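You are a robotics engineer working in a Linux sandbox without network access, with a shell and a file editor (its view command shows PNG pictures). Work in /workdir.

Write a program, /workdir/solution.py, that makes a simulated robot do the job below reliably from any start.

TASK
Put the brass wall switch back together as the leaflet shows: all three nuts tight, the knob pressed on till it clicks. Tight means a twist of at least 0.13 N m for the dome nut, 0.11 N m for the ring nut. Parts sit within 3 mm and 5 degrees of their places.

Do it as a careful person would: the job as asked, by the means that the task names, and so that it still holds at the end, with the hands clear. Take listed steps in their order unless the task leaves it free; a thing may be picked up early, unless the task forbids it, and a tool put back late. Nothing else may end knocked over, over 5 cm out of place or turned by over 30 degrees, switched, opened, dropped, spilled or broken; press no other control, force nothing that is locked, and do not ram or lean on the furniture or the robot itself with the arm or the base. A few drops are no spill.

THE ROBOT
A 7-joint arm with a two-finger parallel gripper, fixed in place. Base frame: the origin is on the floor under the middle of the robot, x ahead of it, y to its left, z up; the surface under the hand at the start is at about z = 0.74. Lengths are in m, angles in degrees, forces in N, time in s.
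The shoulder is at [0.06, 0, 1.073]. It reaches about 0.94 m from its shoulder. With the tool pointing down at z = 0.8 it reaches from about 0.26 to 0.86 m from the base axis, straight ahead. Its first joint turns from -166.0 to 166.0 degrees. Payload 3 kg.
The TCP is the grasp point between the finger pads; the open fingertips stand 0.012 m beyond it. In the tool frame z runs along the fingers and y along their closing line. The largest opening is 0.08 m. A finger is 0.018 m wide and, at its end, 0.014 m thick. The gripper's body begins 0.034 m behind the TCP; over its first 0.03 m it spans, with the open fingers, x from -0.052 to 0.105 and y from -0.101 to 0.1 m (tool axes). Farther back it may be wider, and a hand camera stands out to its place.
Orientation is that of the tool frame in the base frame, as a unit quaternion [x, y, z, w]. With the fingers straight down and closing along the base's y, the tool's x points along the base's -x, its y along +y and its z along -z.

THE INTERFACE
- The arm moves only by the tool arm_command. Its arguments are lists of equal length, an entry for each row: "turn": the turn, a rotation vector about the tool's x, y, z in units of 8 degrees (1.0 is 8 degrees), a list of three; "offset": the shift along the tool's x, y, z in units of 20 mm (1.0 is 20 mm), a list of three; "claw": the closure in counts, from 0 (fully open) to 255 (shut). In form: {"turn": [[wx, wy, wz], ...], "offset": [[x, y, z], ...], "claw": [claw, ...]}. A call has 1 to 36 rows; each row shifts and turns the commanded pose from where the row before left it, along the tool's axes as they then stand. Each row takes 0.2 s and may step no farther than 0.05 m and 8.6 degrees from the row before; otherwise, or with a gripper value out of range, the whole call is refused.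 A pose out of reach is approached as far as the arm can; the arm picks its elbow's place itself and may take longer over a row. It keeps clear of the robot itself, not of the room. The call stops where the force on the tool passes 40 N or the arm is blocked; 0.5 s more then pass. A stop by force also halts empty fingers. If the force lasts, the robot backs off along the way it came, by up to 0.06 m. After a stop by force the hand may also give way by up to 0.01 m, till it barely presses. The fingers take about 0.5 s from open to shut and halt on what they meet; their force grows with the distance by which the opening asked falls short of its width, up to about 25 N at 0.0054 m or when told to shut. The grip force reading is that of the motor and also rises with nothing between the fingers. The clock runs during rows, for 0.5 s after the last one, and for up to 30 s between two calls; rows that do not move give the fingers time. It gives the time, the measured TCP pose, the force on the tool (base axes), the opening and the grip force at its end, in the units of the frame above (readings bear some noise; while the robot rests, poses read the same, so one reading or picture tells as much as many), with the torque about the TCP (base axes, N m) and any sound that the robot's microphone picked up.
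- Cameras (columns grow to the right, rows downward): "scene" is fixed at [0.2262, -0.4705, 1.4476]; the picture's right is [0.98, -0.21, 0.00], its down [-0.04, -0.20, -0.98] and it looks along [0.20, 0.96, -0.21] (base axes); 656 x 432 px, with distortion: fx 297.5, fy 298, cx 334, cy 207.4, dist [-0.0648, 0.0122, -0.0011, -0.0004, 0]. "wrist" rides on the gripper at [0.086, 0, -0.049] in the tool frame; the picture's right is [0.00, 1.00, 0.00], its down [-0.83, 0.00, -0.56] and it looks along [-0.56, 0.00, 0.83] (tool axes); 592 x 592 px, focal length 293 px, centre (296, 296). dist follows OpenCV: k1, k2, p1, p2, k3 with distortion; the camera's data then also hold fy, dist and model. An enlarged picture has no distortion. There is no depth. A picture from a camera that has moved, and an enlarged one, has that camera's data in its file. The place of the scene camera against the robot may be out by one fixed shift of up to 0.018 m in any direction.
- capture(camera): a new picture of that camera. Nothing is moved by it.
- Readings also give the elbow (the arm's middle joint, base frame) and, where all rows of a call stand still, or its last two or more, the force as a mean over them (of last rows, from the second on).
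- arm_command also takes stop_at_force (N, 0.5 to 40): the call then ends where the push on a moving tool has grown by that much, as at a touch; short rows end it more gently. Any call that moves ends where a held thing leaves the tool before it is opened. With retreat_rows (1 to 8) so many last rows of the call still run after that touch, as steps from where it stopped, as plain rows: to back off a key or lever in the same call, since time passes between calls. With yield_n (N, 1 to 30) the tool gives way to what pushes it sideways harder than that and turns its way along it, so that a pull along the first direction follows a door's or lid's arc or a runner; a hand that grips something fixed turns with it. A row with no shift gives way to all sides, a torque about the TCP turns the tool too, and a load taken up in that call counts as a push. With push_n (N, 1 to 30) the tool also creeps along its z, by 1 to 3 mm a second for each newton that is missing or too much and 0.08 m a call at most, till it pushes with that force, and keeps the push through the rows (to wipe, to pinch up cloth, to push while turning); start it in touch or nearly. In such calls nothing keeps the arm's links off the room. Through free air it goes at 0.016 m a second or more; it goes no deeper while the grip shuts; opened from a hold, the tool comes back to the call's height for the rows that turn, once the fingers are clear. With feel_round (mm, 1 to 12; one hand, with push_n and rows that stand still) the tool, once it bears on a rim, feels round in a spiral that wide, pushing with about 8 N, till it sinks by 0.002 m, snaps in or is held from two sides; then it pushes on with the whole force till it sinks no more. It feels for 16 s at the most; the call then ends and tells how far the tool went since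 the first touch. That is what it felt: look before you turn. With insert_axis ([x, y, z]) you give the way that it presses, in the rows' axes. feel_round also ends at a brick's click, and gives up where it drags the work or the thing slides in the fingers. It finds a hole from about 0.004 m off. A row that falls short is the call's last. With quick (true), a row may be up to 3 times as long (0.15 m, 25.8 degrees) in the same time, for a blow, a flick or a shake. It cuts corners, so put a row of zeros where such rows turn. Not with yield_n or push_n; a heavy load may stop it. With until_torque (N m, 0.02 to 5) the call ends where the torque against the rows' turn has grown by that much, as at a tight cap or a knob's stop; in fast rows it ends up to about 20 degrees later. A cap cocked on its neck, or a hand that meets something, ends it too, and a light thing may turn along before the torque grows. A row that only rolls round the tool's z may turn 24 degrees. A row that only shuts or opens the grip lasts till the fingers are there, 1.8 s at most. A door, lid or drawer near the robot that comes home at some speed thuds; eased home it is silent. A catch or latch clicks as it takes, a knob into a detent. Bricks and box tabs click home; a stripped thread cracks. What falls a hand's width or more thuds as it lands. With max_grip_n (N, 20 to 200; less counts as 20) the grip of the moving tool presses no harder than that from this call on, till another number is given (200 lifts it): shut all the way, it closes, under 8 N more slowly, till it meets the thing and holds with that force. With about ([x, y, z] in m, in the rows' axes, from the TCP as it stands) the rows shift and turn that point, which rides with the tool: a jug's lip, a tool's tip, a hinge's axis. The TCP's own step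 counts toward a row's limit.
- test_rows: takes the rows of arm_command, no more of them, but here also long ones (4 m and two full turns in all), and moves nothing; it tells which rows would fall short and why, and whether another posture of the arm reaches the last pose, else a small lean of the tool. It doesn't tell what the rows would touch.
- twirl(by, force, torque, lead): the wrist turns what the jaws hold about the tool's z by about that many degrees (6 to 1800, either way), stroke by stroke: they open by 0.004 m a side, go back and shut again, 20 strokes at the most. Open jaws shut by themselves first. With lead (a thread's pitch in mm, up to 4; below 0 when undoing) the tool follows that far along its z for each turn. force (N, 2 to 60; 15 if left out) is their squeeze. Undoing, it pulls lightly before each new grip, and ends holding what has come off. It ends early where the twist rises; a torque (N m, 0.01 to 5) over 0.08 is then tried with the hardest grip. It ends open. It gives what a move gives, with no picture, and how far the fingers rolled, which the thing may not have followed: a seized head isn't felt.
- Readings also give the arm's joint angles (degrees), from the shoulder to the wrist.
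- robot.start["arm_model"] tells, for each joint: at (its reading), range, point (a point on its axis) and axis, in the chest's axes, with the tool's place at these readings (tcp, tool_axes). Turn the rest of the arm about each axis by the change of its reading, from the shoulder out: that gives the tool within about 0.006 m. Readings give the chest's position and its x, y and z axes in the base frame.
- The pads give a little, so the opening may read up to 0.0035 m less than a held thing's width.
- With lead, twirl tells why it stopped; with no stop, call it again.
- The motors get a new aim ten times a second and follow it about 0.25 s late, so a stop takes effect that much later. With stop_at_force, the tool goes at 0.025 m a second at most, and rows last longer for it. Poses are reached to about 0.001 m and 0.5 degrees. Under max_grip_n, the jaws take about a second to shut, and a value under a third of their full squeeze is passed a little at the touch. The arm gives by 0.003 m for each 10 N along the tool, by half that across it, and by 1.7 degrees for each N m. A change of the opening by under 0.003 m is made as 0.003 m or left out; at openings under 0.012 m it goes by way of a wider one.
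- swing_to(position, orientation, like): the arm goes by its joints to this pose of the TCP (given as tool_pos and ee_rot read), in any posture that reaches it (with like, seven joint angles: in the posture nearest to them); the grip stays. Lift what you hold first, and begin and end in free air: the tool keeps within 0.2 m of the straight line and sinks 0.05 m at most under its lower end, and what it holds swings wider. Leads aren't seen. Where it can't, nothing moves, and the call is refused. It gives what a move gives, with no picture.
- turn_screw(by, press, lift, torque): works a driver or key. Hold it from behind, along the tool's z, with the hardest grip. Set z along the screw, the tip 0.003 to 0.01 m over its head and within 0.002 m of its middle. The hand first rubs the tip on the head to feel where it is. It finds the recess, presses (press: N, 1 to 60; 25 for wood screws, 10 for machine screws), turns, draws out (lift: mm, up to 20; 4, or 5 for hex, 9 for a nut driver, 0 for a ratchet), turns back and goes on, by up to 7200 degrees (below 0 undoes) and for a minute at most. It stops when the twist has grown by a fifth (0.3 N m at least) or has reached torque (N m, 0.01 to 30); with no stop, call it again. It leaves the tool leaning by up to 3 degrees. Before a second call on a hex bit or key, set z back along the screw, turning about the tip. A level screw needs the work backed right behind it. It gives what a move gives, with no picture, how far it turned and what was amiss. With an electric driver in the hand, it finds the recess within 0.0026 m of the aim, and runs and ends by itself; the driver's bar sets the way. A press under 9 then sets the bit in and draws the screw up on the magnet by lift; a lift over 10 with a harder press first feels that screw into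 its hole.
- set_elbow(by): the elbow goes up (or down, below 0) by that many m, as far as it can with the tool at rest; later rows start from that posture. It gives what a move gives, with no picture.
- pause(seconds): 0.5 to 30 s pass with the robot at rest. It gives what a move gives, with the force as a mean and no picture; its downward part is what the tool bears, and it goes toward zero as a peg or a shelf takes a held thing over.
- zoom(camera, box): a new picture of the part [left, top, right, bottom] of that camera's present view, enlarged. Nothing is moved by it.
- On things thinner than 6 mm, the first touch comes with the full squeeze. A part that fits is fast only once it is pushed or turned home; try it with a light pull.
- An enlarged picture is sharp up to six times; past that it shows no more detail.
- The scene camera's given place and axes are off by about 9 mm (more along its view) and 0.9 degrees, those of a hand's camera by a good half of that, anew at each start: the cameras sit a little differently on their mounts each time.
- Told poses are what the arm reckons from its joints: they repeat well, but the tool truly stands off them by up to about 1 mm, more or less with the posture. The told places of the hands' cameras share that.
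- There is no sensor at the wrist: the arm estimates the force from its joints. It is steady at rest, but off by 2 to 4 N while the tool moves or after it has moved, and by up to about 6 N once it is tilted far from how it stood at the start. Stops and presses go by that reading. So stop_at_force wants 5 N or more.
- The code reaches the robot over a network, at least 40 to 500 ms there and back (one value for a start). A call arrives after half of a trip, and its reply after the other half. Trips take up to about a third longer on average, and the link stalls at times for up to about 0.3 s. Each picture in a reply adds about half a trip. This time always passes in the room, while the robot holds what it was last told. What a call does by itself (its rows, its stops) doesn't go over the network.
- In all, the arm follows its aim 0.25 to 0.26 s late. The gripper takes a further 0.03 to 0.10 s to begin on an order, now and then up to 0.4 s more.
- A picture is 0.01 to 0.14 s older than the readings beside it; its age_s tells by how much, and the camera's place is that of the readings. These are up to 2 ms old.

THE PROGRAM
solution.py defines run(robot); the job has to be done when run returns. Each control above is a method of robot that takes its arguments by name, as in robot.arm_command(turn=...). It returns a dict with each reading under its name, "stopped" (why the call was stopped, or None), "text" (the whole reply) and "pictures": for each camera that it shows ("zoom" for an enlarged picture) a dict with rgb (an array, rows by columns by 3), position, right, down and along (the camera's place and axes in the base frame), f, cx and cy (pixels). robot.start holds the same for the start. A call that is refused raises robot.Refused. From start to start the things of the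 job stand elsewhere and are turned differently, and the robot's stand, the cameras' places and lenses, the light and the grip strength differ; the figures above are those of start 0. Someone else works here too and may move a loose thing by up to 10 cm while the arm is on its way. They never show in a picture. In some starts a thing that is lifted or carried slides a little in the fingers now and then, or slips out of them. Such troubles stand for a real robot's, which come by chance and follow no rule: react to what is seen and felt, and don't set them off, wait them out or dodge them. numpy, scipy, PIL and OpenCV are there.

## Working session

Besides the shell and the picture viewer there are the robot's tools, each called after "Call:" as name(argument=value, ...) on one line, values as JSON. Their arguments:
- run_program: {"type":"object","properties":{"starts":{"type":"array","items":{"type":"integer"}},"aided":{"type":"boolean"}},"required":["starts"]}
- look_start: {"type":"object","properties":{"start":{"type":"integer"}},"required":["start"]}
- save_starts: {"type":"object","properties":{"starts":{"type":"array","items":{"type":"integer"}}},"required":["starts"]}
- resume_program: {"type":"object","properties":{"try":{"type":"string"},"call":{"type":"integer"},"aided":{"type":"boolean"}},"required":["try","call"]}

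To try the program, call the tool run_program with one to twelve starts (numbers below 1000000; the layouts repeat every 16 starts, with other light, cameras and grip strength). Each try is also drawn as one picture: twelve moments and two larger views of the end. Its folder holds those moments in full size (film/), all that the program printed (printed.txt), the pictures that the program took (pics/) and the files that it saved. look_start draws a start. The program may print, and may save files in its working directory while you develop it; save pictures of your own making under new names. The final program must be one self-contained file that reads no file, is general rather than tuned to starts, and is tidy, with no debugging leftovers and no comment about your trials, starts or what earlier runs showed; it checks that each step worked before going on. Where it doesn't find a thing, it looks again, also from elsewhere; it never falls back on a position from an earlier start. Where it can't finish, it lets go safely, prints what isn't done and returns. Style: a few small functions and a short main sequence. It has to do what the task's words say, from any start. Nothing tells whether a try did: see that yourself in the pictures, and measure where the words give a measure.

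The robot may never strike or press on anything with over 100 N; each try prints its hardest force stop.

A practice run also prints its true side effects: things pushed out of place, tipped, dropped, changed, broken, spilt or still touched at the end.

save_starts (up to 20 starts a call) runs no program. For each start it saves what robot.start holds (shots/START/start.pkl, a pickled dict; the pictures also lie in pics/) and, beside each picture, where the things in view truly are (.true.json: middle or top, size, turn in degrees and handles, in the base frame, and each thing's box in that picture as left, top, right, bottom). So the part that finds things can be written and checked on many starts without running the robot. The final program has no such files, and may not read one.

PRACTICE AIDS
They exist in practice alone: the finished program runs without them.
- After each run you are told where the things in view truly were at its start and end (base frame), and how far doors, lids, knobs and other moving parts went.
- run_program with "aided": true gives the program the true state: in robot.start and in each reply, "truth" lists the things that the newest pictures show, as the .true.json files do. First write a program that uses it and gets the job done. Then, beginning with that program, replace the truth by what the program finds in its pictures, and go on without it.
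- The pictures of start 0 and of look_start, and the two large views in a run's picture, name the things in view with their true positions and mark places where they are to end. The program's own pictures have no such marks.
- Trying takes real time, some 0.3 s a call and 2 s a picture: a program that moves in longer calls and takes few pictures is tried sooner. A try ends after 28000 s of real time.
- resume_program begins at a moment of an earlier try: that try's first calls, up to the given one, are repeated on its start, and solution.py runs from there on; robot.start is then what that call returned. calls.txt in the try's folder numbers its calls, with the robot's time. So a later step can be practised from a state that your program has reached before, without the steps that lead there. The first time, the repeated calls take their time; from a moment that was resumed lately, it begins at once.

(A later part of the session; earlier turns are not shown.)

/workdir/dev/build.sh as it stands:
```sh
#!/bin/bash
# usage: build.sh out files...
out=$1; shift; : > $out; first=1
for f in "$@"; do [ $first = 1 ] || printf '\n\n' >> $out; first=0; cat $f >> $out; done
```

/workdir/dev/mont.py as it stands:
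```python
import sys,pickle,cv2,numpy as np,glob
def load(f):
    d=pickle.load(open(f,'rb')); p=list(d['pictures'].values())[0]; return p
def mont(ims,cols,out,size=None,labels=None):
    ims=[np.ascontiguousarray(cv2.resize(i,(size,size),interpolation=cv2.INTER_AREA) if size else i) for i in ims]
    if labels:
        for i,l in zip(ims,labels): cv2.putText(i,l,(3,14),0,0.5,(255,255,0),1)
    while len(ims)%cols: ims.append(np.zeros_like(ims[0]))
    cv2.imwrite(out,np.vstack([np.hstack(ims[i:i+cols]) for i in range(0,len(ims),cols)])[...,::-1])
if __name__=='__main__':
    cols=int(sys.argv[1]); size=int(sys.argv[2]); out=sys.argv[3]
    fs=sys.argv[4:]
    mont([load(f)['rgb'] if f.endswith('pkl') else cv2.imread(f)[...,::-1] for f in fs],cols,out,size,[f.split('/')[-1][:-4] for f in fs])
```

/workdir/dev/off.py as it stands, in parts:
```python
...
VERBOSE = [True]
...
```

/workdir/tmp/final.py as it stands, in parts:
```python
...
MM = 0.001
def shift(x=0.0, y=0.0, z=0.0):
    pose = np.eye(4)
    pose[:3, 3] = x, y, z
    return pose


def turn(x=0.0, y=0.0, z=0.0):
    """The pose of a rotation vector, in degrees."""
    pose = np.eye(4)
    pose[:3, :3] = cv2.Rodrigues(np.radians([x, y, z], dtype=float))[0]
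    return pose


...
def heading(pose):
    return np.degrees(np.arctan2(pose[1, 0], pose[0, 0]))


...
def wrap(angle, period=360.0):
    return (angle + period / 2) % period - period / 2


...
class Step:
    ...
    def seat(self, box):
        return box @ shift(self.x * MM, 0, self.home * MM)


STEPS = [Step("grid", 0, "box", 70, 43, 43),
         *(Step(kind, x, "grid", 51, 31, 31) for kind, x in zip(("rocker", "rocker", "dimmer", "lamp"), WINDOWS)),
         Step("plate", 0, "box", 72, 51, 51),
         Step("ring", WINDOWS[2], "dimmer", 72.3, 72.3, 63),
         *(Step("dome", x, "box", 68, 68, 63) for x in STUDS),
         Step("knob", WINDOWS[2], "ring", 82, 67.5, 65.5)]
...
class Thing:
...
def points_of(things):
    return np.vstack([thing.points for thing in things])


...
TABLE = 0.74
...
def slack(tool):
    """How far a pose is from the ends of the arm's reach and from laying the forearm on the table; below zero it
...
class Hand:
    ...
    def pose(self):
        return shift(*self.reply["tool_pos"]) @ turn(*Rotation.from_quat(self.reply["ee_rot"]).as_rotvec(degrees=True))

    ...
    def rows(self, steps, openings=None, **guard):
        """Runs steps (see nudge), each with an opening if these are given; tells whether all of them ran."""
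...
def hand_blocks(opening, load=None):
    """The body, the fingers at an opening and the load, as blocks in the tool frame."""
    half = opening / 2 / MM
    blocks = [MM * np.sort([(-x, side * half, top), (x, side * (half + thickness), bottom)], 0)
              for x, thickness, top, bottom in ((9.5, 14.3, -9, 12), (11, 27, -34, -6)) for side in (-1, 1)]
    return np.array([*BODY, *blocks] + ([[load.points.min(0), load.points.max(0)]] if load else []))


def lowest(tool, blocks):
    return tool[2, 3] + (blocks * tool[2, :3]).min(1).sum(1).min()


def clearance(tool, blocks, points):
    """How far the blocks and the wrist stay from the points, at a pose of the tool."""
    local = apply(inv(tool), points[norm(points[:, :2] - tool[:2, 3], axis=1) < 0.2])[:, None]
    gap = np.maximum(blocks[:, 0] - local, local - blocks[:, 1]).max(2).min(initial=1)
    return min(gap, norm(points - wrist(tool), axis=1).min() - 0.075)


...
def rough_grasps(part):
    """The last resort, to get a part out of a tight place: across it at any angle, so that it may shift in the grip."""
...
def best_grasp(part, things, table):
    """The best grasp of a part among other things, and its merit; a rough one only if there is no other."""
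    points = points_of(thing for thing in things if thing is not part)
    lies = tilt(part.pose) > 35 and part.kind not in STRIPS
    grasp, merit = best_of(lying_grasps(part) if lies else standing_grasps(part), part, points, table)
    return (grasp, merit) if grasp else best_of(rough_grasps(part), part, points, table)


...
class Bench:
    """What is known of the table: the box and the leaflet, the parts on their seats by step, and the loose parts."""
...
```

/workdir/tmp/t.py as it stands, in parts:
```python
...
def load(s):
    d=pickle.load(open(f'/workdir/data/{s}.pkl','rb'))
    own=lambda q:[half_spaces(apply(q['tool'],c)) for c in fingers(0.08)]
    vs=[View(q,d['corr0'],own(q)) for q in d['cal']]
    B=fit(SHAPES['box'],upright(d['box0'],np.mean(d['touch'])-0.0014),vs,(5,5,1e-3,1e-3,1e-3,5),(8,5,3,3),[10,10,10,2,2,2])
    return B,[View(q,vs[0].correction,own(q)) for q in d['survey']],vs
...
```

View /workdir/runs/046_start85/film.png

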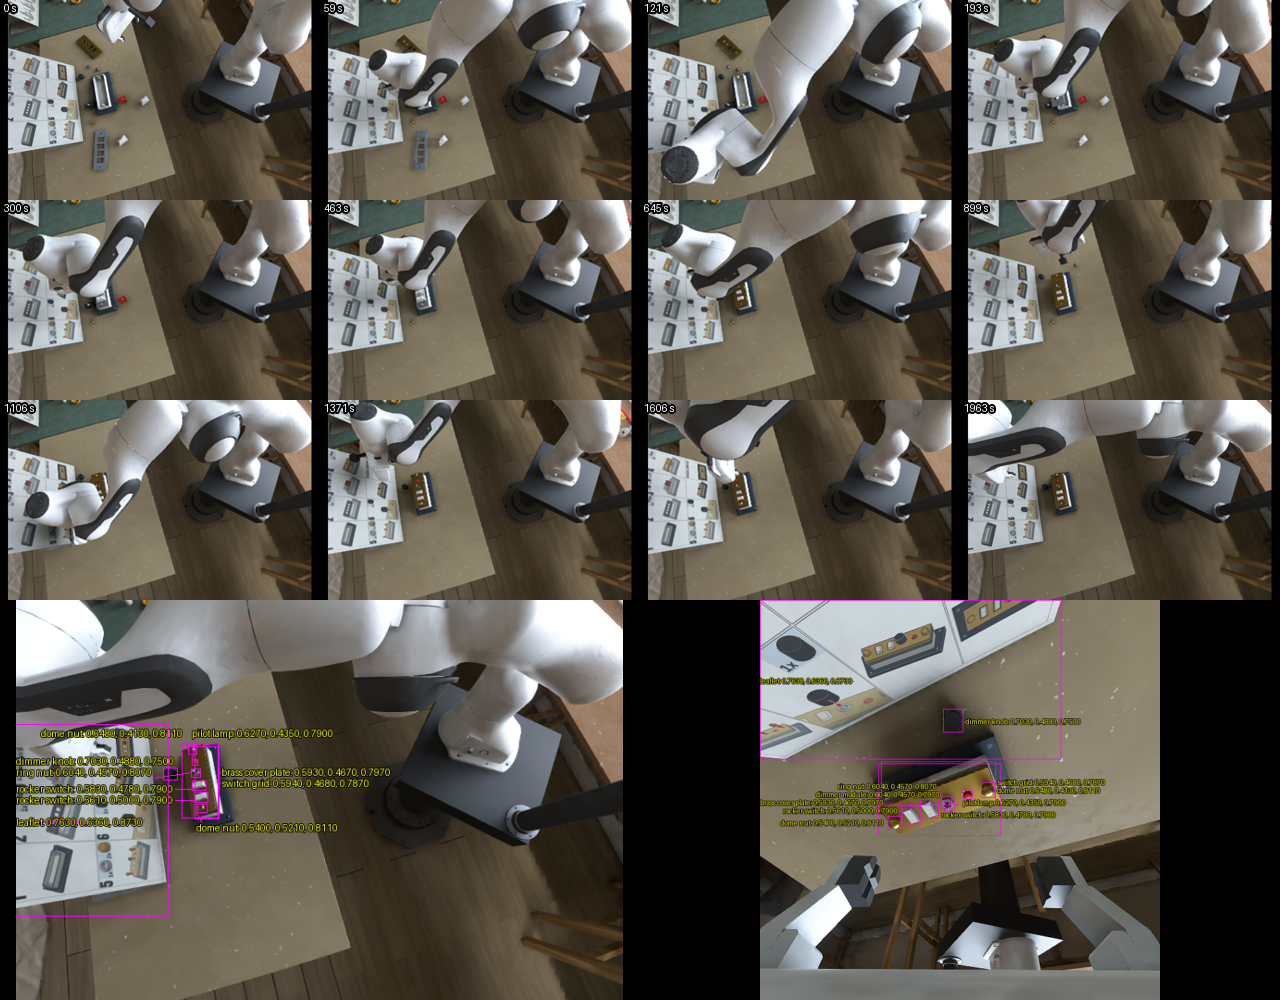

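```bash
cd /workdir; nproc; cat > dev/t26.py <<'E'
exec(open('/workdir/dev/off.py').read())
VERBOSE[0]=False
from multiprocessing import Pool
def scene(R,n):
    box=turn(z=45)@shift(R,0,TABLE)@turn(z=-90)
    b=Bench(box); b.standing.append(Thing('leaflet',box@shift(y=.143)))
    for s in STEPS[:n]: b.seated[s]=Thing(s.kind,s.seat(box))
    return b
def job(a):
    R,kind,n=a
    b=scene(R,n); rows=[]
    for y in (.125,.11,.095,.08,.065):
        r=''
        for x in np.arange(-.16,.161,.04):
            p=Thing(kind,b.box@shift(x,y)@turn(z=20))
            g,m=best_grasp(p,b.fixed,b.table)
            r+='.' if g is None else 'r' if g.note[0]=='rough' else 'D' if g.direct else 'o'
        rows.append(r)
    return rows
if __name__=='__main__':
  with Pool(8) as P:
    for kind,n in (('knob',0),('knob',9),('dome',0),('dome',8),('ring',0),('ring',6)):
        res=P.map(job,[(R,kind,n) for R in (.65,.70,.755,.80)])
        print(kind,n)
        for k in range(5): print('   '.join(r[k] for r in res))
E
OMP_NUM_THREADS=1 python dev/t26.py
```

```text
2
Still running in the background as job /tmp/bash_jobs.1000/281e87af6012 (pid 13960).
```

```bash
cat /tmp/bash_jobs.1000/281e87af6012/stdout
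```

```text
2
knob 0
ooooooooo   ooooooooo   ooooooooo   ....rrrrr
DDDDDDDDD   oDoDDDDDD   ooooooooo   rr..rrroo
DDDDDDDDD   DDDDDDDDD   ooooooooo   oo.....oo
DDDDDDDDD   DDDDDDDDD   ooooooooo   oo.rooooo
DDoDDDoDD   DDoDDDoDD   oooDDDoDD   oorrrrroo
knob 9
oorrrrooo   oorrrrooo   oorrrrooo   .......rr
DDorrrrDD   oDorrrrDD   oorrrrroo   .......oo
DDoooooDD   DDoooroDD   oo.....oo   rr.....ro
DDoooooDD   DDoooooDD   oo.....oo   o......ro
DDrrrrroD   DDrrrrroD   oo.....DD   r......ro
dome 0
ooooooooo   ooooooooo   ooooooooo   ....rrr..
oooDDDDoo   oooDDDooo   ooooooooo   .r..rrroo
DDDDDDDDD   DDDDDDDDD   ooroooooo   oo.....oo
DDDDDDDDD   DDDDDDDDD   ooooooooo   or.....oo
DDoDDDoDD   DDoDDDoDD   oooDDDoDD   oo.rrrrro
dome 8
oorrrrroo   oorrrrroo   oorrrrroo   .........
oorrrrroo   oorrrrroo   oorrrrroo   .......oo
DDoooooDD   DDoooooDD   oo.....oo   rr.....ro
DDoooooDD   DDoorooDD   oo.....oo   o......ro
DDroooooD   DDroroooD   oo.....DD   o......ro
ring 0
ooooooooo   ooooooooo   ooooooooo   .........
oooDDDooo   oooDDDooo   ooooooooo   .r..rrroo
DDDDDDDDD   DDDDDDDDD   ooroooooo   oo.....oo
DDDDDDDDD   DDDDDDDDD   ooooooooo   or.....oo
DDoDDDoDD   DDoDDDoDD   oooDDDoDD   or.rrrrro
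ring 6
oorrrrroo   oorrrrroo   oorrrrroo   .........
oorrrrroo   oorrrrroo   oorrrrroo   .......ro
DDoooooDD   DDoooooDD   oo.....oo   r......ro
DDoooooDD   DDrrrooDD   oo.....oo   r......ro
DDooooooD   DDooroooD   oo.....DD   o......ro
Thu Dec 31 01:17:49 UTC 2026
```

```bash
cd /workdir && cat > dev/t27.py <<'E'
exec(open('/workdir/dev/t26.py').read().split("def job")[0])
def most_room(p,b):
    pts=points_of(b.fixed); best=(-99,None)
    for g in rough_grasps(p):
        tool=p.pose@g.tool
        if abs(wrap(heading(tool)-heading(b.box)-90,180))>50: continue
        blocks=hand_blocks(g.opening)
        if slack(tool)>0 and lowest(tool,blocks)>b.table+.0008:
            best=max(best,(round(clearance(tool,blocks,pts)/MM,1),g.note[1:]),key=score if 0 else lambda e:e[0])
    return best
for R in (.755,.80):
  for kind,n in (('knob',9),('dome',8),('ring',6)):
    b=scene(R,n)
    print(R,kind,[most_room(Thing(kind,b.box@shift(x,y)),b) for x,y in ((.062,.092),(0,.08),(-.04,.065))])
E
OMP_NUM_THREADS=1 python dev/t27.py; python - <<'E'
import glob,pickle,numpy as np
for d in sorted(glob.glob('/workdir/runs/045_start*'))+['/workdir/runs/042_start%d'%k for k in (64,65,66,67)]:
    st=pickle.load(open(sorted(glob.glob(d+'/state_*'))[0],'rb')); I=np.linalg.inv(st['box'])
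    print(d[-2:],round(np.hypot(*st['box'][:2,3]),2),[(k,*((I@T)[:2,3]*1000).round().astype(int).tolist()) for k,T in st['loose'] if (I@T)[1,3]>-.04 and abs((I@T)[0,3])<.22 and k not in('grid','plate')])
E
```

```text
0.755 knob [(-1.0, (225, 14, 27, -0.15, 0.25)), (-3.8, (225, -1, 27, 0.15, 0.25)), (-3.7, (45, 2, 27, -0.15, 0.25))]
0.755 dome [(-1.5, (195, 11, 18, -0.15, 0)), (-4.7, (225, 5, 18, -0.15, 0.25)), (-4.8, (45, 2, 18, 0, 0.25))]
0.755 ring [(-1.5, (195, 8, 18, 0, 0.25)), (-6.3, (225, 5, 18, -0.15, 0.25)), (-6.0, (225, -4, 18, 0.15, 0.25))]
0.8 knob [(-11.6, (195, 26, 27, -0.15, 0.25)), (-13.0, (45, -31, 27, -0.15, 0.25)), (-9.6, (45, -22, 27, -0.15, 0.25))]
0.8 dome [(-12.3, (180, 29, 18, 0.15, 0.25)), (-13.0, (45, -31, 18, -0.15, 0.25)), (-10.5, (45, -22, 18, -0.15, 0.25))]
0.8 ring [(-13.2, (180, 29, 18, 0.15, 0.25)), (-14.9, (225, 35, 18, -0.15, 0.25)), (-10.0, (45, -19, 18, -0.15, 0.25))]
68 0.66 [('lamp', -10, 89), ('dome', 181, 13)]
69 0.76 [('dimmer', -48, 77), ('knob', 128, 106), ('dome', -134, 84), ('dome', 145, 13), ('ring', 179, 63)]
70 0.7 [('dimmer', -65, 74)]
71 0.7 [('lamp', 191, 69)]
72 0.76 [('lamp', -152, 33)]
73 0.71 [('lamp', -184, 38), ('dome', -64, 68)]
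74 0.76 [('dimmer', 83, 74), ('dome', 198, -25)]
75 0.8 []
76 0.65 [('rocker', -205, -1)]
77 0.65 [('rocker', -113, 74), ('knob', 131, 3)]
78 0.75 []
79 0.75 [('dimmer', 105, 89), ('dome', 150, -34)]
64 0.65 [('lamp', -189, 38), ('dimmer', 17, 72), ('ring', 135, 18)]
65 0.71 [('ring', 148, 31)]
66 0.7 [('dome', 167, -10), ('ring', 176, 62)]
67 0.75 []
```

```bash
cd /workdir && md5sum solution.py tmp/final_v1.py && wc -l solution.py && ls src dev && grep -n "def hemmed_in" -A32 src/60_handling.py && grep -n "def clear_the_way" -A40 src/*.py
```

```text
8747fb51482f2846b66318adeae37e50  solution.py
8747fb51482f2846b66318adeae37e50  tmp/final_v1.py
1414 solution.py
dev:
build.sh
c1.py
c2.py
cal0.py
e1.py
e2.py
e3.py
e4.py
e5.py
e6.py
e7.py
e8.py
e9.py
ed.py
final.py
geo.py
helper.py
layouts.py
lib0.py
lib1.py
mont.py
off.py
resume.py
slips.py
stat.py
sum.sh
t1.py
t10.py
t11.py
t12.py
t13.py
t14.py
t15.py
t16.py
t17.py
t18.py
t19.py
t2.py
t20.py
t21.py
t22.py
t23.py
t24.py
t25.py
t26.py
t27.py
t3.py
t4.py
t5.py
t6.py
t7.py
t8.py
t9.py
truth.py
x1.py
x10.py
x11.py
x12.py
x2.py
x3.py
x4.py
x4run.py
x6.py
x7.py
x8.py
x9.py

src:
00_head.py
10_geometry.py
20_parts.py
30_vision.py
35_search.py
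37_fallen.py
40_hand.py
45_room.py
50_bench.py
55_survey.py
60_handling.py
70_fitting.py
90_main.py
175:def hemmed_in(bench, part):
176-    """Whether the assembly will leave too little room for the hand by the time that a part is wanted."""
177-    later = bench.fixed + bench.finished()[:[step.kind for step in STEPS].index(part.kind)]
178-    return bench.merit(part, later) < min(bench.merit(part, bench.others()) - 1, 6)
179-
180-
181-def clear_the_way(hand, bench):
182-    """Stands fallen parts up on free places, and moves there those that would be hemmed in."""
183-    for _ in range(10):
184-        part = next((part for part in bench.loose if not bench.stands(part) or hemmed_in(bench, part)), None)
185-        if part is None:
186-            return
187-        take(hand, bench, part)
188-        set_down(hand, bench)
189-    raise Setback(f"the {part.kind} couldn't be stood on a free place")
190-
191-
192-def fetch(hand, bench, kind):
193-    """Takes a part of this kind so that it can be fitted; one that stands awkwardly is first moved."""
194-    for _ in range(4):
195-        parts = [part for part in bench.loose if part.kind == kind]
196-        if not parts:
197-            raise Setback(f"no {kind} was found")
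198-        if take(hand, bench, max(parts, key=lambda part: bench.merit(part, bench.others()))):
199-            return
200-        set_down(hand, bench)
201-    raise Setback(f"the {kind} couldn't be taken upright")
src/60_handling.py:181:def clear_the_way(hand, bench):
src/60_handling.py-182-    """Stands fallen parts up on free places, and moves there those that would be hemmed in."""
src/60_handling.py-183-    for _ in range(10):
src/60_handling.py-184-        part = next((part for part in bench.loose if not bench.stands(part) or hemmed_in(bench, part)), None)
src/60_handling.py-185-        if part is None:
src/60_handling.py-186-            return
src/60_handling.py-187-        take(hand, bench, part)
src/60_handling.py-188-        set_down(hand, bench)
src/60_handling.py-189-    raise Setback(f"the {part.kind} couldn't be stood on a free place")
src/60_handling.py-190-
src/60_handling.py-191-
src/60_handling.py-192-def fetch(hand, bench, kind):
src/60_handling.py-193-    """Takes a part of this kind so that it can be fitted; one that stands awkwardly is first moved."""
src/60_handling.py-194-    for _ in range(4):
src/60_handling.py-195-        parts = [part for part in bench.loose if part.kind == kind]
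src/60_handling.py-196-        if not parts:
src/60_handling.py-197-            raise Setback(f"no {kind} was found")
src/60_handling.py-198-        if take(hand, bench, max(parts, key=lambda part: bench.merit(part, bench.others()))):
src/60_handling.py-199-            return
src/60_handling.py-200-        set_down(hand, bench)
src/60_handling.py-201-    raise Setback(f"the {kind} couldn't be taken upright")
```

```bash
cd /workdir && sed -n 1,480p solution.py
```

```text
"""Puts the brass wall switch together: grid, four modules, cover plate, three nuts, knob.

Things are found by their colour and measured by fitting their edges to the hand camera's pictures. Each step is
checked by sight or by touch; after a setback the table is looked over again and the work goes on where it stands.
Poses are 4 x 4 matrices in the base frame, and heights over the table follow from a touch on the box.
"""
from collections import Counter
from contextlib import suppress
from dataclasses import dataclass
from itertools import product, takewhile

import cv2
import numpy as np
from numpy.linalg import inv, norm
from scipy.spatial import ConvexHull, cKDTree
from scipy.spatial.transform import Rotation


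# ---- Poses and shapes ----

MM = 0.001


def shift(x=0.0, y=0.0, z=0.0):
    pose = np.eye(4)
    pose[:3, 3] = x, y, z
    return pose


def turn(x=0.0, y=0.0, z=0.0):
    """The pose of a rotation vector, in degrees."""
    pose = np.eye(4)
    pose[:3, :3] = cv2.Rodrigues(np.radians([x, y, z], dtype=float))[0]
    return pose


def nudge(step):
    """The pose of a small step: a shift in mm and a rotation vector in degrees."""
    return shift(*np.multiply(step[:3], MM)) @ turn(*step[3:])


def step_between(start, end):
    """The step, as nudge takes it, that leads from one pose to another."""
    change = inv(start) @ end
    return np.r_[change[:3, 3] / MM, Rotation.from_matrix(change[:3, :3]).as_rotvec(degrees=True)]


def apply(pose, points):
    return np.asarray(points) @ pose[:3, :3].T + pose[:3, 3]


def heading(pose):
    return np.degrees(np.arctan2(pose[1, 0], pose[0, 0]))


def tilt(pose):
    return np.degrees(np.arccos(np.clip(pose[2, 2], -1, 1)))


def score(pair):
    return pair[1]


def wrap(angle, period=360.0):
    return (angle + period / 2) % period - period / 2


def upright(pose, z):
    return shift(*pose[:2, 3], z) @ turn(z=heading(pose))


def lattice(xs, ys, z):
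    return np.stack(np.broadcast_arrays(xs, ys[:, None], z), -1)


def shifts(span, cell):
    """All level shifts within a span."""
    steps = np.arange(-span, span + cell / 2, cell)
    return lattice(steps, steps, 0).reshape(-1, 3)


def rectangle(length, width, z, x=0.0):
    return MM * np.array([[x + i * length / 2, j * width / 2, z] for i, j in ((1, 1), (-1, 1), (-1, -1), (1, -1))])


def circle(diameter, z, x=0.0, y=0.0):
    angles = np.linspace(0, 2 * np.pi, 24, endpoint=False)
    return MM * np.c_[x + diameter / 2 * np.cos(angles), y + diameter / 2 * np.sin(angles), np.full(24, z)]


def sides(corners):
    return np.stack([corners, np.roll(corners, -1, 0)], 1)


def half_spaces(corners):
    return np.unique(ConvexHull(corners).equations.round(7), axis=0)


class Shape:
    """A rigid thing as convex solids, the edges that show on it and points on its surface. Its origin is the
    middle of its foot; measures are given in mm."""

    def __init__(self):
        self.solids, self.rounds, self.edges, self.points = [], [], np.zeros((0, 2, 3)), np.zeros((0, 3))

    def solid(self, corners, points):
        self.solids.append(half_spaces(corners))
        self.points = np.vstack([self.points, corners, points])
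        return self

    def marks(self, *loops):
        self.edges = np.concatenate([self.edges] + [sides(loop) for loop in loops])
        return self

    def block(self, length, width, bottom, top, taper=0.0):
        low, high = rectangle(length, width, bottom), rectangle(length - 2 * taper, width - 2 * taper, top)
        self.edges = np.concatenate([self.edges, np.stack([low, high], 1)])
        xs, ys = (np.linspace(-half, half, int(half / 0.003) + 2) for half in high[0, :2])
        return self.marks(low, high).solid(np.vstack([low, high]), lattice(xs, ys, top * MM).reshape(-1, 3))

    def turned(self, *profile, x=0.0):
        """A round solid from its (diameter, height) pairs."""
        self.rounds.append(np.vstack([circle(diameter, z, x) for diameter, z in profile]))
        return self.solid(self.rounds[-1], self.rounds[-1].mean(0))


# ---- The parts and their places ----

STUDS = (-76.0, 76.0)
WINDOWS = (-46.5, -15.5, 15.5, 46.5)


def module():
    return Shape().block(22, 34, 1, 20).block(27, 42, 20, 28)


def strip(thickness):
    return Shape().block(176, 58, 0, thickness).marks(*(circle(6, thickness, x) for x in STUDS))


def back_box():
    box = Shape().block(220, 100, 0, 13.4).block(176.3, 58.2, 15.3, 41.8).marks(rectangle(170, 53, 42.7))
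    for x in STUDS:
        box.turned((5, 42), (5, 68), (3, 70), x=x).marks(*(circle(7.3, 15, np.sign(x) * 98, y) for y in (-38, 38)))
    return box


def leaflet():
    face = MM * np.array([[210, 0, 1], [-210, 0, 1], [-210, 138, 264], [210, 138, 264]])
    points = np.linspace(np.linspace(face[0], face[1], 36), np.linspace(face[3], face[2], 36), 26).reshape(-1, 3)
    return Shape().marks(face).solid(np.vstack([face, face + (0, 2 * MM, -MM)]), points)


SHAPES = {
    "box": back_box(),
    "leaflet": leaflet(),
    "grid": strip(8).marks(*(rectangle(23, 35, 8, x) for x in WINDOWS)),
    "plate": strip(12).marks(*(rectangle(17.4, 29.4, 12, x) for x in WINDOWS[:2]),
                             circle(11.4, 12, WINDOWS[2]), circle(13.4, 12, WINDOWS[3])),
    "rocker": module().block(16, 28, 28, 34.3).block(16, 28, 34.3, 37.5, taper=2),
    "dimmer": module().turned((10, 28), (10, 37), (8.5, 38)).turned((6, 38), (6, 50), (4, 51)),
    "lamp": module().turned((12, 28), (12, 33.7), (8, 36.5)).marks(circle(8, 36.5)),
    "dome": Shape().turned((17.7, 0), (17.7, 8.5), (17, 10.2), (15.5, 11.7), (13, 13), (9.6, 14.1), (5.6, 14.8),
                           (1.2, 15)).marks(circle(17.2, 0), circle(7.8, 0)),
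    "ring": Shape().turned((17.5, 0), (17.5, 8))
                   .marks(circle(17.3, 8), circle(10.8, 8), circle(17, 0), circle(10.8, 0)),
    "knob": Shape().turned((26.8, 0), (26.8, 17), (24, 20)).marks(circle(24, 20), circle(26.2, 0), circle(21, 0)),
}

# The height at which each part's colour is sought, and that colour against the table's.
COLOURS = {
    "grid": (8, (0.91, 0.98, 1.1)),
    "plate": (12, (0.76, 0.71, 0.52)),
    "rocker": (28, (1.2, 1.26, 1.4)),
    "lamp": (24, (1.03, 0.66, 0.7)),
    "dimmer": (24, (0.62, 0.66, 0.75)),
    "knob": (15, (0.62, 0.66, 0.75)),
    "dome": (8, (0.87, 0.81, 0.6)),
    "ring": (6, (0.8, 0.85, 0.94)),
}
BOX_TINT = (0.62, 0.72, 0.9)
# The other ways that a part can lie on a flat top, as turns about its x and y.
LIES = {
    "rocker": [(0, 82), (78, 0), (0, 135), (133, 0), (180, 0)],
    "dimmer": [(0, 82), (78, 0), (0, 117), (130, 0)],
    "lamp": [(0, 82), (78, 0), (0, 138), (153, 0)],
    "dome": [(0, 90), (0, 180)],
    "knob": [(0, 90), (0, 180)],
    "ring": [(0, 90)],
}
STRIPS = ("grid", "plate")
ROUND = ("dome", "ring", "knob")
PITCH = {"dome": 0.8 * MM, "ring": 1.5 * MM}
TWIST = {"dome": 0.13, "ring": 0.11}


@dataclass(eq=False)
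class Step:
    """A part's place along the box, the thing that guides it there, and the heights of its foot over the table (mm):
    where it meets the guide, where it lies when it is put on, and where it sits when it is screwed or pressed home."""
    kind: str
    x: float
    guide: str
    entry: float
    lying: float
    home: float

    def rest(self, box):
        return box @ shift(self.x * MM, 0, self.lying * MM)

    def seat(self, box):
        return box @ shift(self.x * MM, 0, self.home * MM)


STEPS = [Step("grid", 0, "box", 70, 43, 43),
         *(Step(kind, x, "grid", 51, 31, 31) for kind, x in zip(("rocker", "rocker", "dimmer", "lamp"), WINDOWS)),
         Step("plate", 0, "box", 72, 51, 51),
         Step("ring", WINDOWS[2], "dimmer", 72.3, 72.3, 63),
         *(Step("dome", x, "box", 68, 68, 63) for x in STUDS),
         Step("knob", WINDOWS[2], "ring", 82, 67.5, 65.5)]


@dataclass(eq=False)
class Thing:
    kind: str
    pose: np.ndarray

    @property
    def shape(self):
        return SHAPES[self.kind]

    @property
    def points(self):
        return apply(self.pose, self.shape.points)

    @property
    def middle(self):
        return apply(self.pose, (0, 0, self.shape.points[:, 2].max() / 2))

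    @property
    def solids(self):
        return [planes @ inv(self.pose) for planes in self.shape.solids]

    def crate(self, margin):
        """The corners of a block round the thing."""
        length, width, height = 2 * abs(self.shape.points).max(0) / MM * (1, 1, 0.5) + margin * np.array([2, 2, 1])
        return apply(self.pose, np.vstack([rectangle(length, width, 0), rectangle(length, width, height)]))


def points_of(things):
    return np.vstack([thing.points for thing in things])


def solids_of(things):
    return [solid for thing in things for solid in thing.solids]


# ---- Fitting shapes to pictures ----

class View:
    """A picture, with the camera's told pose, the correction to it, and what may stand in the way."""

    def __init__(self, picture, correction, blockers=()):
        axes = Rotation.from_matrix(np.c_[picture["right"], picture["down"], picture["along"]])
        self.told = shift(*picture["position"])
        self.told[:3, :3] = axes.as_matrix()
        self.correction, self.blockers = correction, list(blockers)
        self.focal, self.centre = picture["f"], np.array([picture["cx"], picture["cy"]]) - 0.5
        self.rgb = np.asarray(picture["rgb"])
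        self.tones = cv2.GaussianBlur(np.sqrt(self.rgb.astype(np.float32) + 4), (0, 0), 0.7)

    @property
    def camera(self):
        return self.told @ self.correction

    def pixels(self, local):
        return self.centre + self.focal * local[..., :2] / np.maximum(local[..., 2:], 1e-3)

    def project(self, points):
        return self.pixels(apply(inv(self.camera), points))

    def scale(self, pose):
        """Pixels to the metre at a place."""
        return self.focal / norm((self.camera - pose)[:3, 3])

    def sample(self, pixels):
        return cv2.remap(self.tones, pixels.astype(np.float32), None, cv2.INTER_LINEAR, borderMode=cv2.BORDER_REPLICATE)

    def contains(self, pixels, margin=3):
        return ((pixels > margin) & (pixels < np.array(self.rgb.shape[1::-1]) - 1 - margin)).all(-1)


def hidden(points, eye, solids):
    """Which points lie behind one of the convex solids, as seen from the eye."""
    behind = np.zeros(len(points), bool)
    for planes in solids:
        rate = (eye - points) @ planes[:, :3].T
        reach = -(points @ planes[:, :3].T + planes[:, 3] + 0.08 * MM) / np.where(abs(rate) < 1e-12, 1e-12, rate)
        behind |= np.where(rate < 0, reach, 0).max(1).clip(0) < np.where(rate >= 0, reach, 1).min(1)
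    return behind


def contour(shape, pose, view, spacing=4.0):
    """Points along the edges that the view should show: in the shape's frame, as pixels, and their normals."""
    edges = [shape.edges]
    for corners in shape.rounds:
        outline = cv2.convexHull(view.project(apply(pose, corners)).astype(np.float32), returnPoints=False)
        edges.append(sides(corners[outline.ravel()]))
    edges = np.concatenate(edges)
    ends = view.project(apply(pose, edges))
    runs = ends[:, 1] - ends[:, 0]
    lengths = np.linalg.norm(runs, axis=1).clip(1e-6, 2000)
    stops = np.arange(spacing / 2, lengths.sum(), spacing)
    along = np.interp(stops, np.r_[0, lengths.cumsum()], np.arange(len(edges) + 1))
    index, share = along.astype(int), (along % 1)[:, None]
    points = edges[index, 0] * (1 - share) + edges[index, 1] * share
    normals = runs[index, ::-1] * [1, -1] / np.linalg.norm(runs[index], axis=1, keepdims=True).clip(1e-6)
    world = apply(pose, points)
    pixels = view.project(world)
    shown = view.contains(pixels)
    solids = [planes @ inv(pose) for planes in shape.solids] + view.blockers
    shown[shown] = ~hidden(world[shown], view.camera[:3, 3], solids)
    return points[shown], pixels[shown], normals[shown]


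def nearest_edges(view, pixels, normals, reach):
    """How far along each normal the picture has its likeliest edge, and how clear that edge is (0 to 1)."""
    steps = np.arange(-reach - 1, reach + 1.01, 0.5)
    profile = 0
    for aside in (-1.5, 0, 1.5):
        spots = (pixels + aside * normals[:, ::-1] * [1, -1])[:, None] + steps[:, None] * normals[:, None]
        profile += view.sample(spots) / 3
    slope = np.linalg.norm(profile[:, 2:] - profile[:, :-2], axis=2)
    before, here, after, steps = slope[:, :-2], slope[:, 1:-1], slope[:, 2:], steps[2:-2]
    peaks = (here >= before) & (here >= after)
    best = np.arange(len(pixels)), (np.sqrt(here) * peaks * np.exp(-(steps / reach) ** 2)).argmax(1)
    fine = (before[best] - after[best]) / (before[best] - 2 * here[best] + after[best] - 1e-9)
    return steps[best[1]] + fine.clip(-1, 1) / 4, ((here[best] - 0.08) / 0.4).clip(0, 1) * peaks.any(1)


def fit(shape, pose, views, freedom, reaches=(12, 8, 5, 3, 2), camera_freedom=None):
    """Moves a shape till its edges lie on those of the views. The freedoms give the doubt in each part of a
    step (see nudge); with camera_freedom the views' correction is fitted too."""
    doubt = np.r_[freedom, camera_freedom or []]
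    step, correction = np.zeros(len(doubt)), views[0].correction

    def misses(trial):
        moved, camera = pose @ nudge(trial[:6]), correction @ nudge(trial[6:]) if camera_freedom else correction
        return np.concatenate([((view.pixels(apply(inv(view.told @ camera) @ moved, points)) - goals) * normals).sum(1)
                               for view, points, normals, goals, _ in matches])

    for reach in reaches:
        matches = []
        for view in views:
            points, pixels, normals = contour(shape, pose @ nudge(step[:6]), view)
            if len(points):
                offsets, clarity = nearest_edges(view, pixels, normals, reach)
                matches.append((view, points, normals, pixels + offsets[:, None] * normals, clarity))
        if not matches:
            break
        miss, clarity = misses(step), np.concatenate([match[-1] for match in matches])
        slopes = np.stack([(misses(step + probe) - miss) / 1e-3 for probe in np.eye(len(step)) * 1e-3], 1)
        change, stiffness = np.zeros(len(step)), 10 / doubt ** 2
        for _ in range(8):
            weighted = slopes.T * clarity / (1 + ((miss + slopes @ change) * 4 / reach) ** 2)
            change = -np.linalg.solve(weighted @ slopes + np.diag(stiffness), weighted @ miss + stiffness * step)
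        step += change
        for view in views if camera_freedom else ():
            view.correction = correction @ nudge(step[6:])
    return pose @ nudge(step[:6])


def support(shape, pose, view):
    """The share of the shape's edges that the view bears out."""
    _, pixels, normals = contour(shape, pose, view)
    if len(pixels) < 12:
        return 0.0
    offsets, clarity = nearest_edges(view, pixels, normals, 5)
    return float(np.mean(np.sqrt(clarity) * (abs(offsets) < 1.6)))


# ---- Seeking things in pictures ----

def alike(tones, tint):
    """How much logarithmic tones, taken against the table's, are like a tint in brightness and in hue (0 to 1)."""
    off = tones - np.log(tint)
    return np.exp(-(off.mean(-1) / 0.35) ** 2 - off.var(-1) / np.log(tint).var() * 3)


def colour_spots(kind, views, frame, area, count=1, taken=(), cell=2 * MM):
    """The places in an area (x0, x1, y0, y1) of a frame that most have a thing's colour, and how much they have it.
    Taken are the corners of things that are known; a place counts only in views that have the bare table behind it."""
    height, tint = COLOURS[kind]
    xs, ys = np.arange(*area[:2], cell), np.arange(*area[2:], cell)
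    spots = apply(frame, lattice(xs, ys, height * MM))
    likeness, seen = np.zeros(spots.shape[:2]), 0.2
    for view in views:
        pixels, eye = view.project(spots), view.camera[:3, 3]
        shown = view.contains(pixels) & (eye[2] - spots[..., 2] > 0.6 * norm(eye - spots, axis=2))
        backdrop = eye + (spots[shown] - eye) / (1 - height * MM / (eye[2] - frame[2, 3]))
        shown[shown] = ~hidden(backdrop, eye, view.blockers)
        if shown.any():
            tones = np.log(view.sample(pixels))[shown]
            likeness[shown] += alike(tones - np.median(tones, 0), tint)
            seen = seen + shown
    likeness = likeness / seen
    for corners in taken:
        outline = cv2.convexHull(((apply(inv(frame), corners)[:, :2] - area[::2]) / cell).astype(np.int32))
        cv2.fillConvexPoly(likeness, outline, 0)
    radius = norm(SHAPES[kind].points[:, :2], axis=1).max() / cell
    likeness, found = cv2.GaussianBlur(likeness, (0, 0), radius / 2), []
    for _ in range(count):
        row, column = np.unravel_index(likeness.argmax(), likeness.shape)
        found.append((frame @ shift(xs[column], ys[row]), likeness[row, column]))
        cv2.circle(likeness, (int(column), int(row)), int(radius + 5), 0, -1)
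    return found


def edge_map(view, scale):
    """The picture's edges as vectors: the angle is twice the edge's own, the length tends to 1 with its contrast."""
    down, across = np.gradient(cv2.GaussianBlur(view.tones, (0, 0), scale / 2), 1 / scale, axis=(0, 1))
    edges = ((across + 1j * down) ** 2).sum(2)
    return (np.dstack([edges.real, edges.imag]) / (abs(edges)[..., None] + 0.05)).astype(np.float32)


def match(shape, poses, moves, views, cell):
    """The one of the poses, shifted by one of the moves, at which the shape's edges fit the views best."""
    scores = np.zeros((len(poses), len(moves)))
    for view in [view for view in views if view.contains(view.project(apply(poses[0], shape.points))).any()]:
        scale = cell * view.scale(poses[0])
        edges = edge_map(view, scale)
        for row, pose in zip(scores, poses):
            points, _, normals = contour(shape, pose, view, 2 * scale)
            if len(points):
                pixels = view.pixels(apply(inv(view.camera) @ pose, points)[:, None] + moves @ view.camera[:3, :3])
                wanted = np.c_[normals[:, 0] ** 2 - normals[:, 1] ** 2, 2 * normals.prod(1)] / (len(points) + 5)
                found = cv2.remap(edges, pixels.astype(np.float32), None, cv2.INTER_LINEAR)
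                row += np.einsum("ijk,ik->j", found, wanted)
    pose, move = np.unravel_index(scores.argmax(), scores.shape)
    return shift(*moves[move]) @ poses[pose]


def sweep(shape, pose, views, span, angles, cell, plane=None):
    """The best match among all shifts within a span and all the angles, in the x-y plane of a frame or its own."""
    plane = pose if plane is None else plane
    poses = [plane @ turn(z=angle) @ inv(plane) @ pose for angle in angles]
    return match(shape, poses, shifts(span, cell) @ plane[:3, :3].T, views, cell)


def settle(shape, pose, views, freedom, reach):
    """Fits a shape that is within reach of its place; gives its pose and how well the views bear it out."""
    widest = max(4, reach * max(view.scale(pose) for view in views))
    pose = fit(shape, pose, views, freedom, np.geomspace(widest, 2, 6).round())
    shares = [support(shape, pose, view) for view in views]
    return pose, np.mean([share for share in shares if share] or [0])


def pin_down(kind, pose, views, angles=None):
    """The pose of a thing that stands near a place, however it is turned, and how well the views bear it out."""
    shape = SHAPES[kind]
    size = np.ptp(shape.points, axis=0)[:2].max()
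    if angles is None:
        angles = [0] if kind in ROUND else np.arange(0, 360 if kind == "plate" else 180, np.degrees(7 * MM / size))
    cell = 1.5 * MM + size / 300
    pose = sweep(shape, pose, views, 12 * MM + size / 7, angles, cell)
    return settle(shape, pose, views, (3, 3, 0.01, 0.01, 0.01, 0.01 if kind in ROUND else 5), 1.5 * cell)


# ---- Parts that have fallen ----

class Ground:
    """The table with the known things on it, as something to lie on."""

    def __init__(self, things, table):
        points = points_of(things)
        self.tree, self.heights = cKDTree(points[:, :2]), np.append(points[:, 2], table)
        self.middles = np.array([thing.middle for thing in things])

    def under(self, points, radius=2.5 * MM):
        return self.heights[self.tree.query(points[:, :2], 40, distance_upper_bound=radius)[1]].max(1)
```

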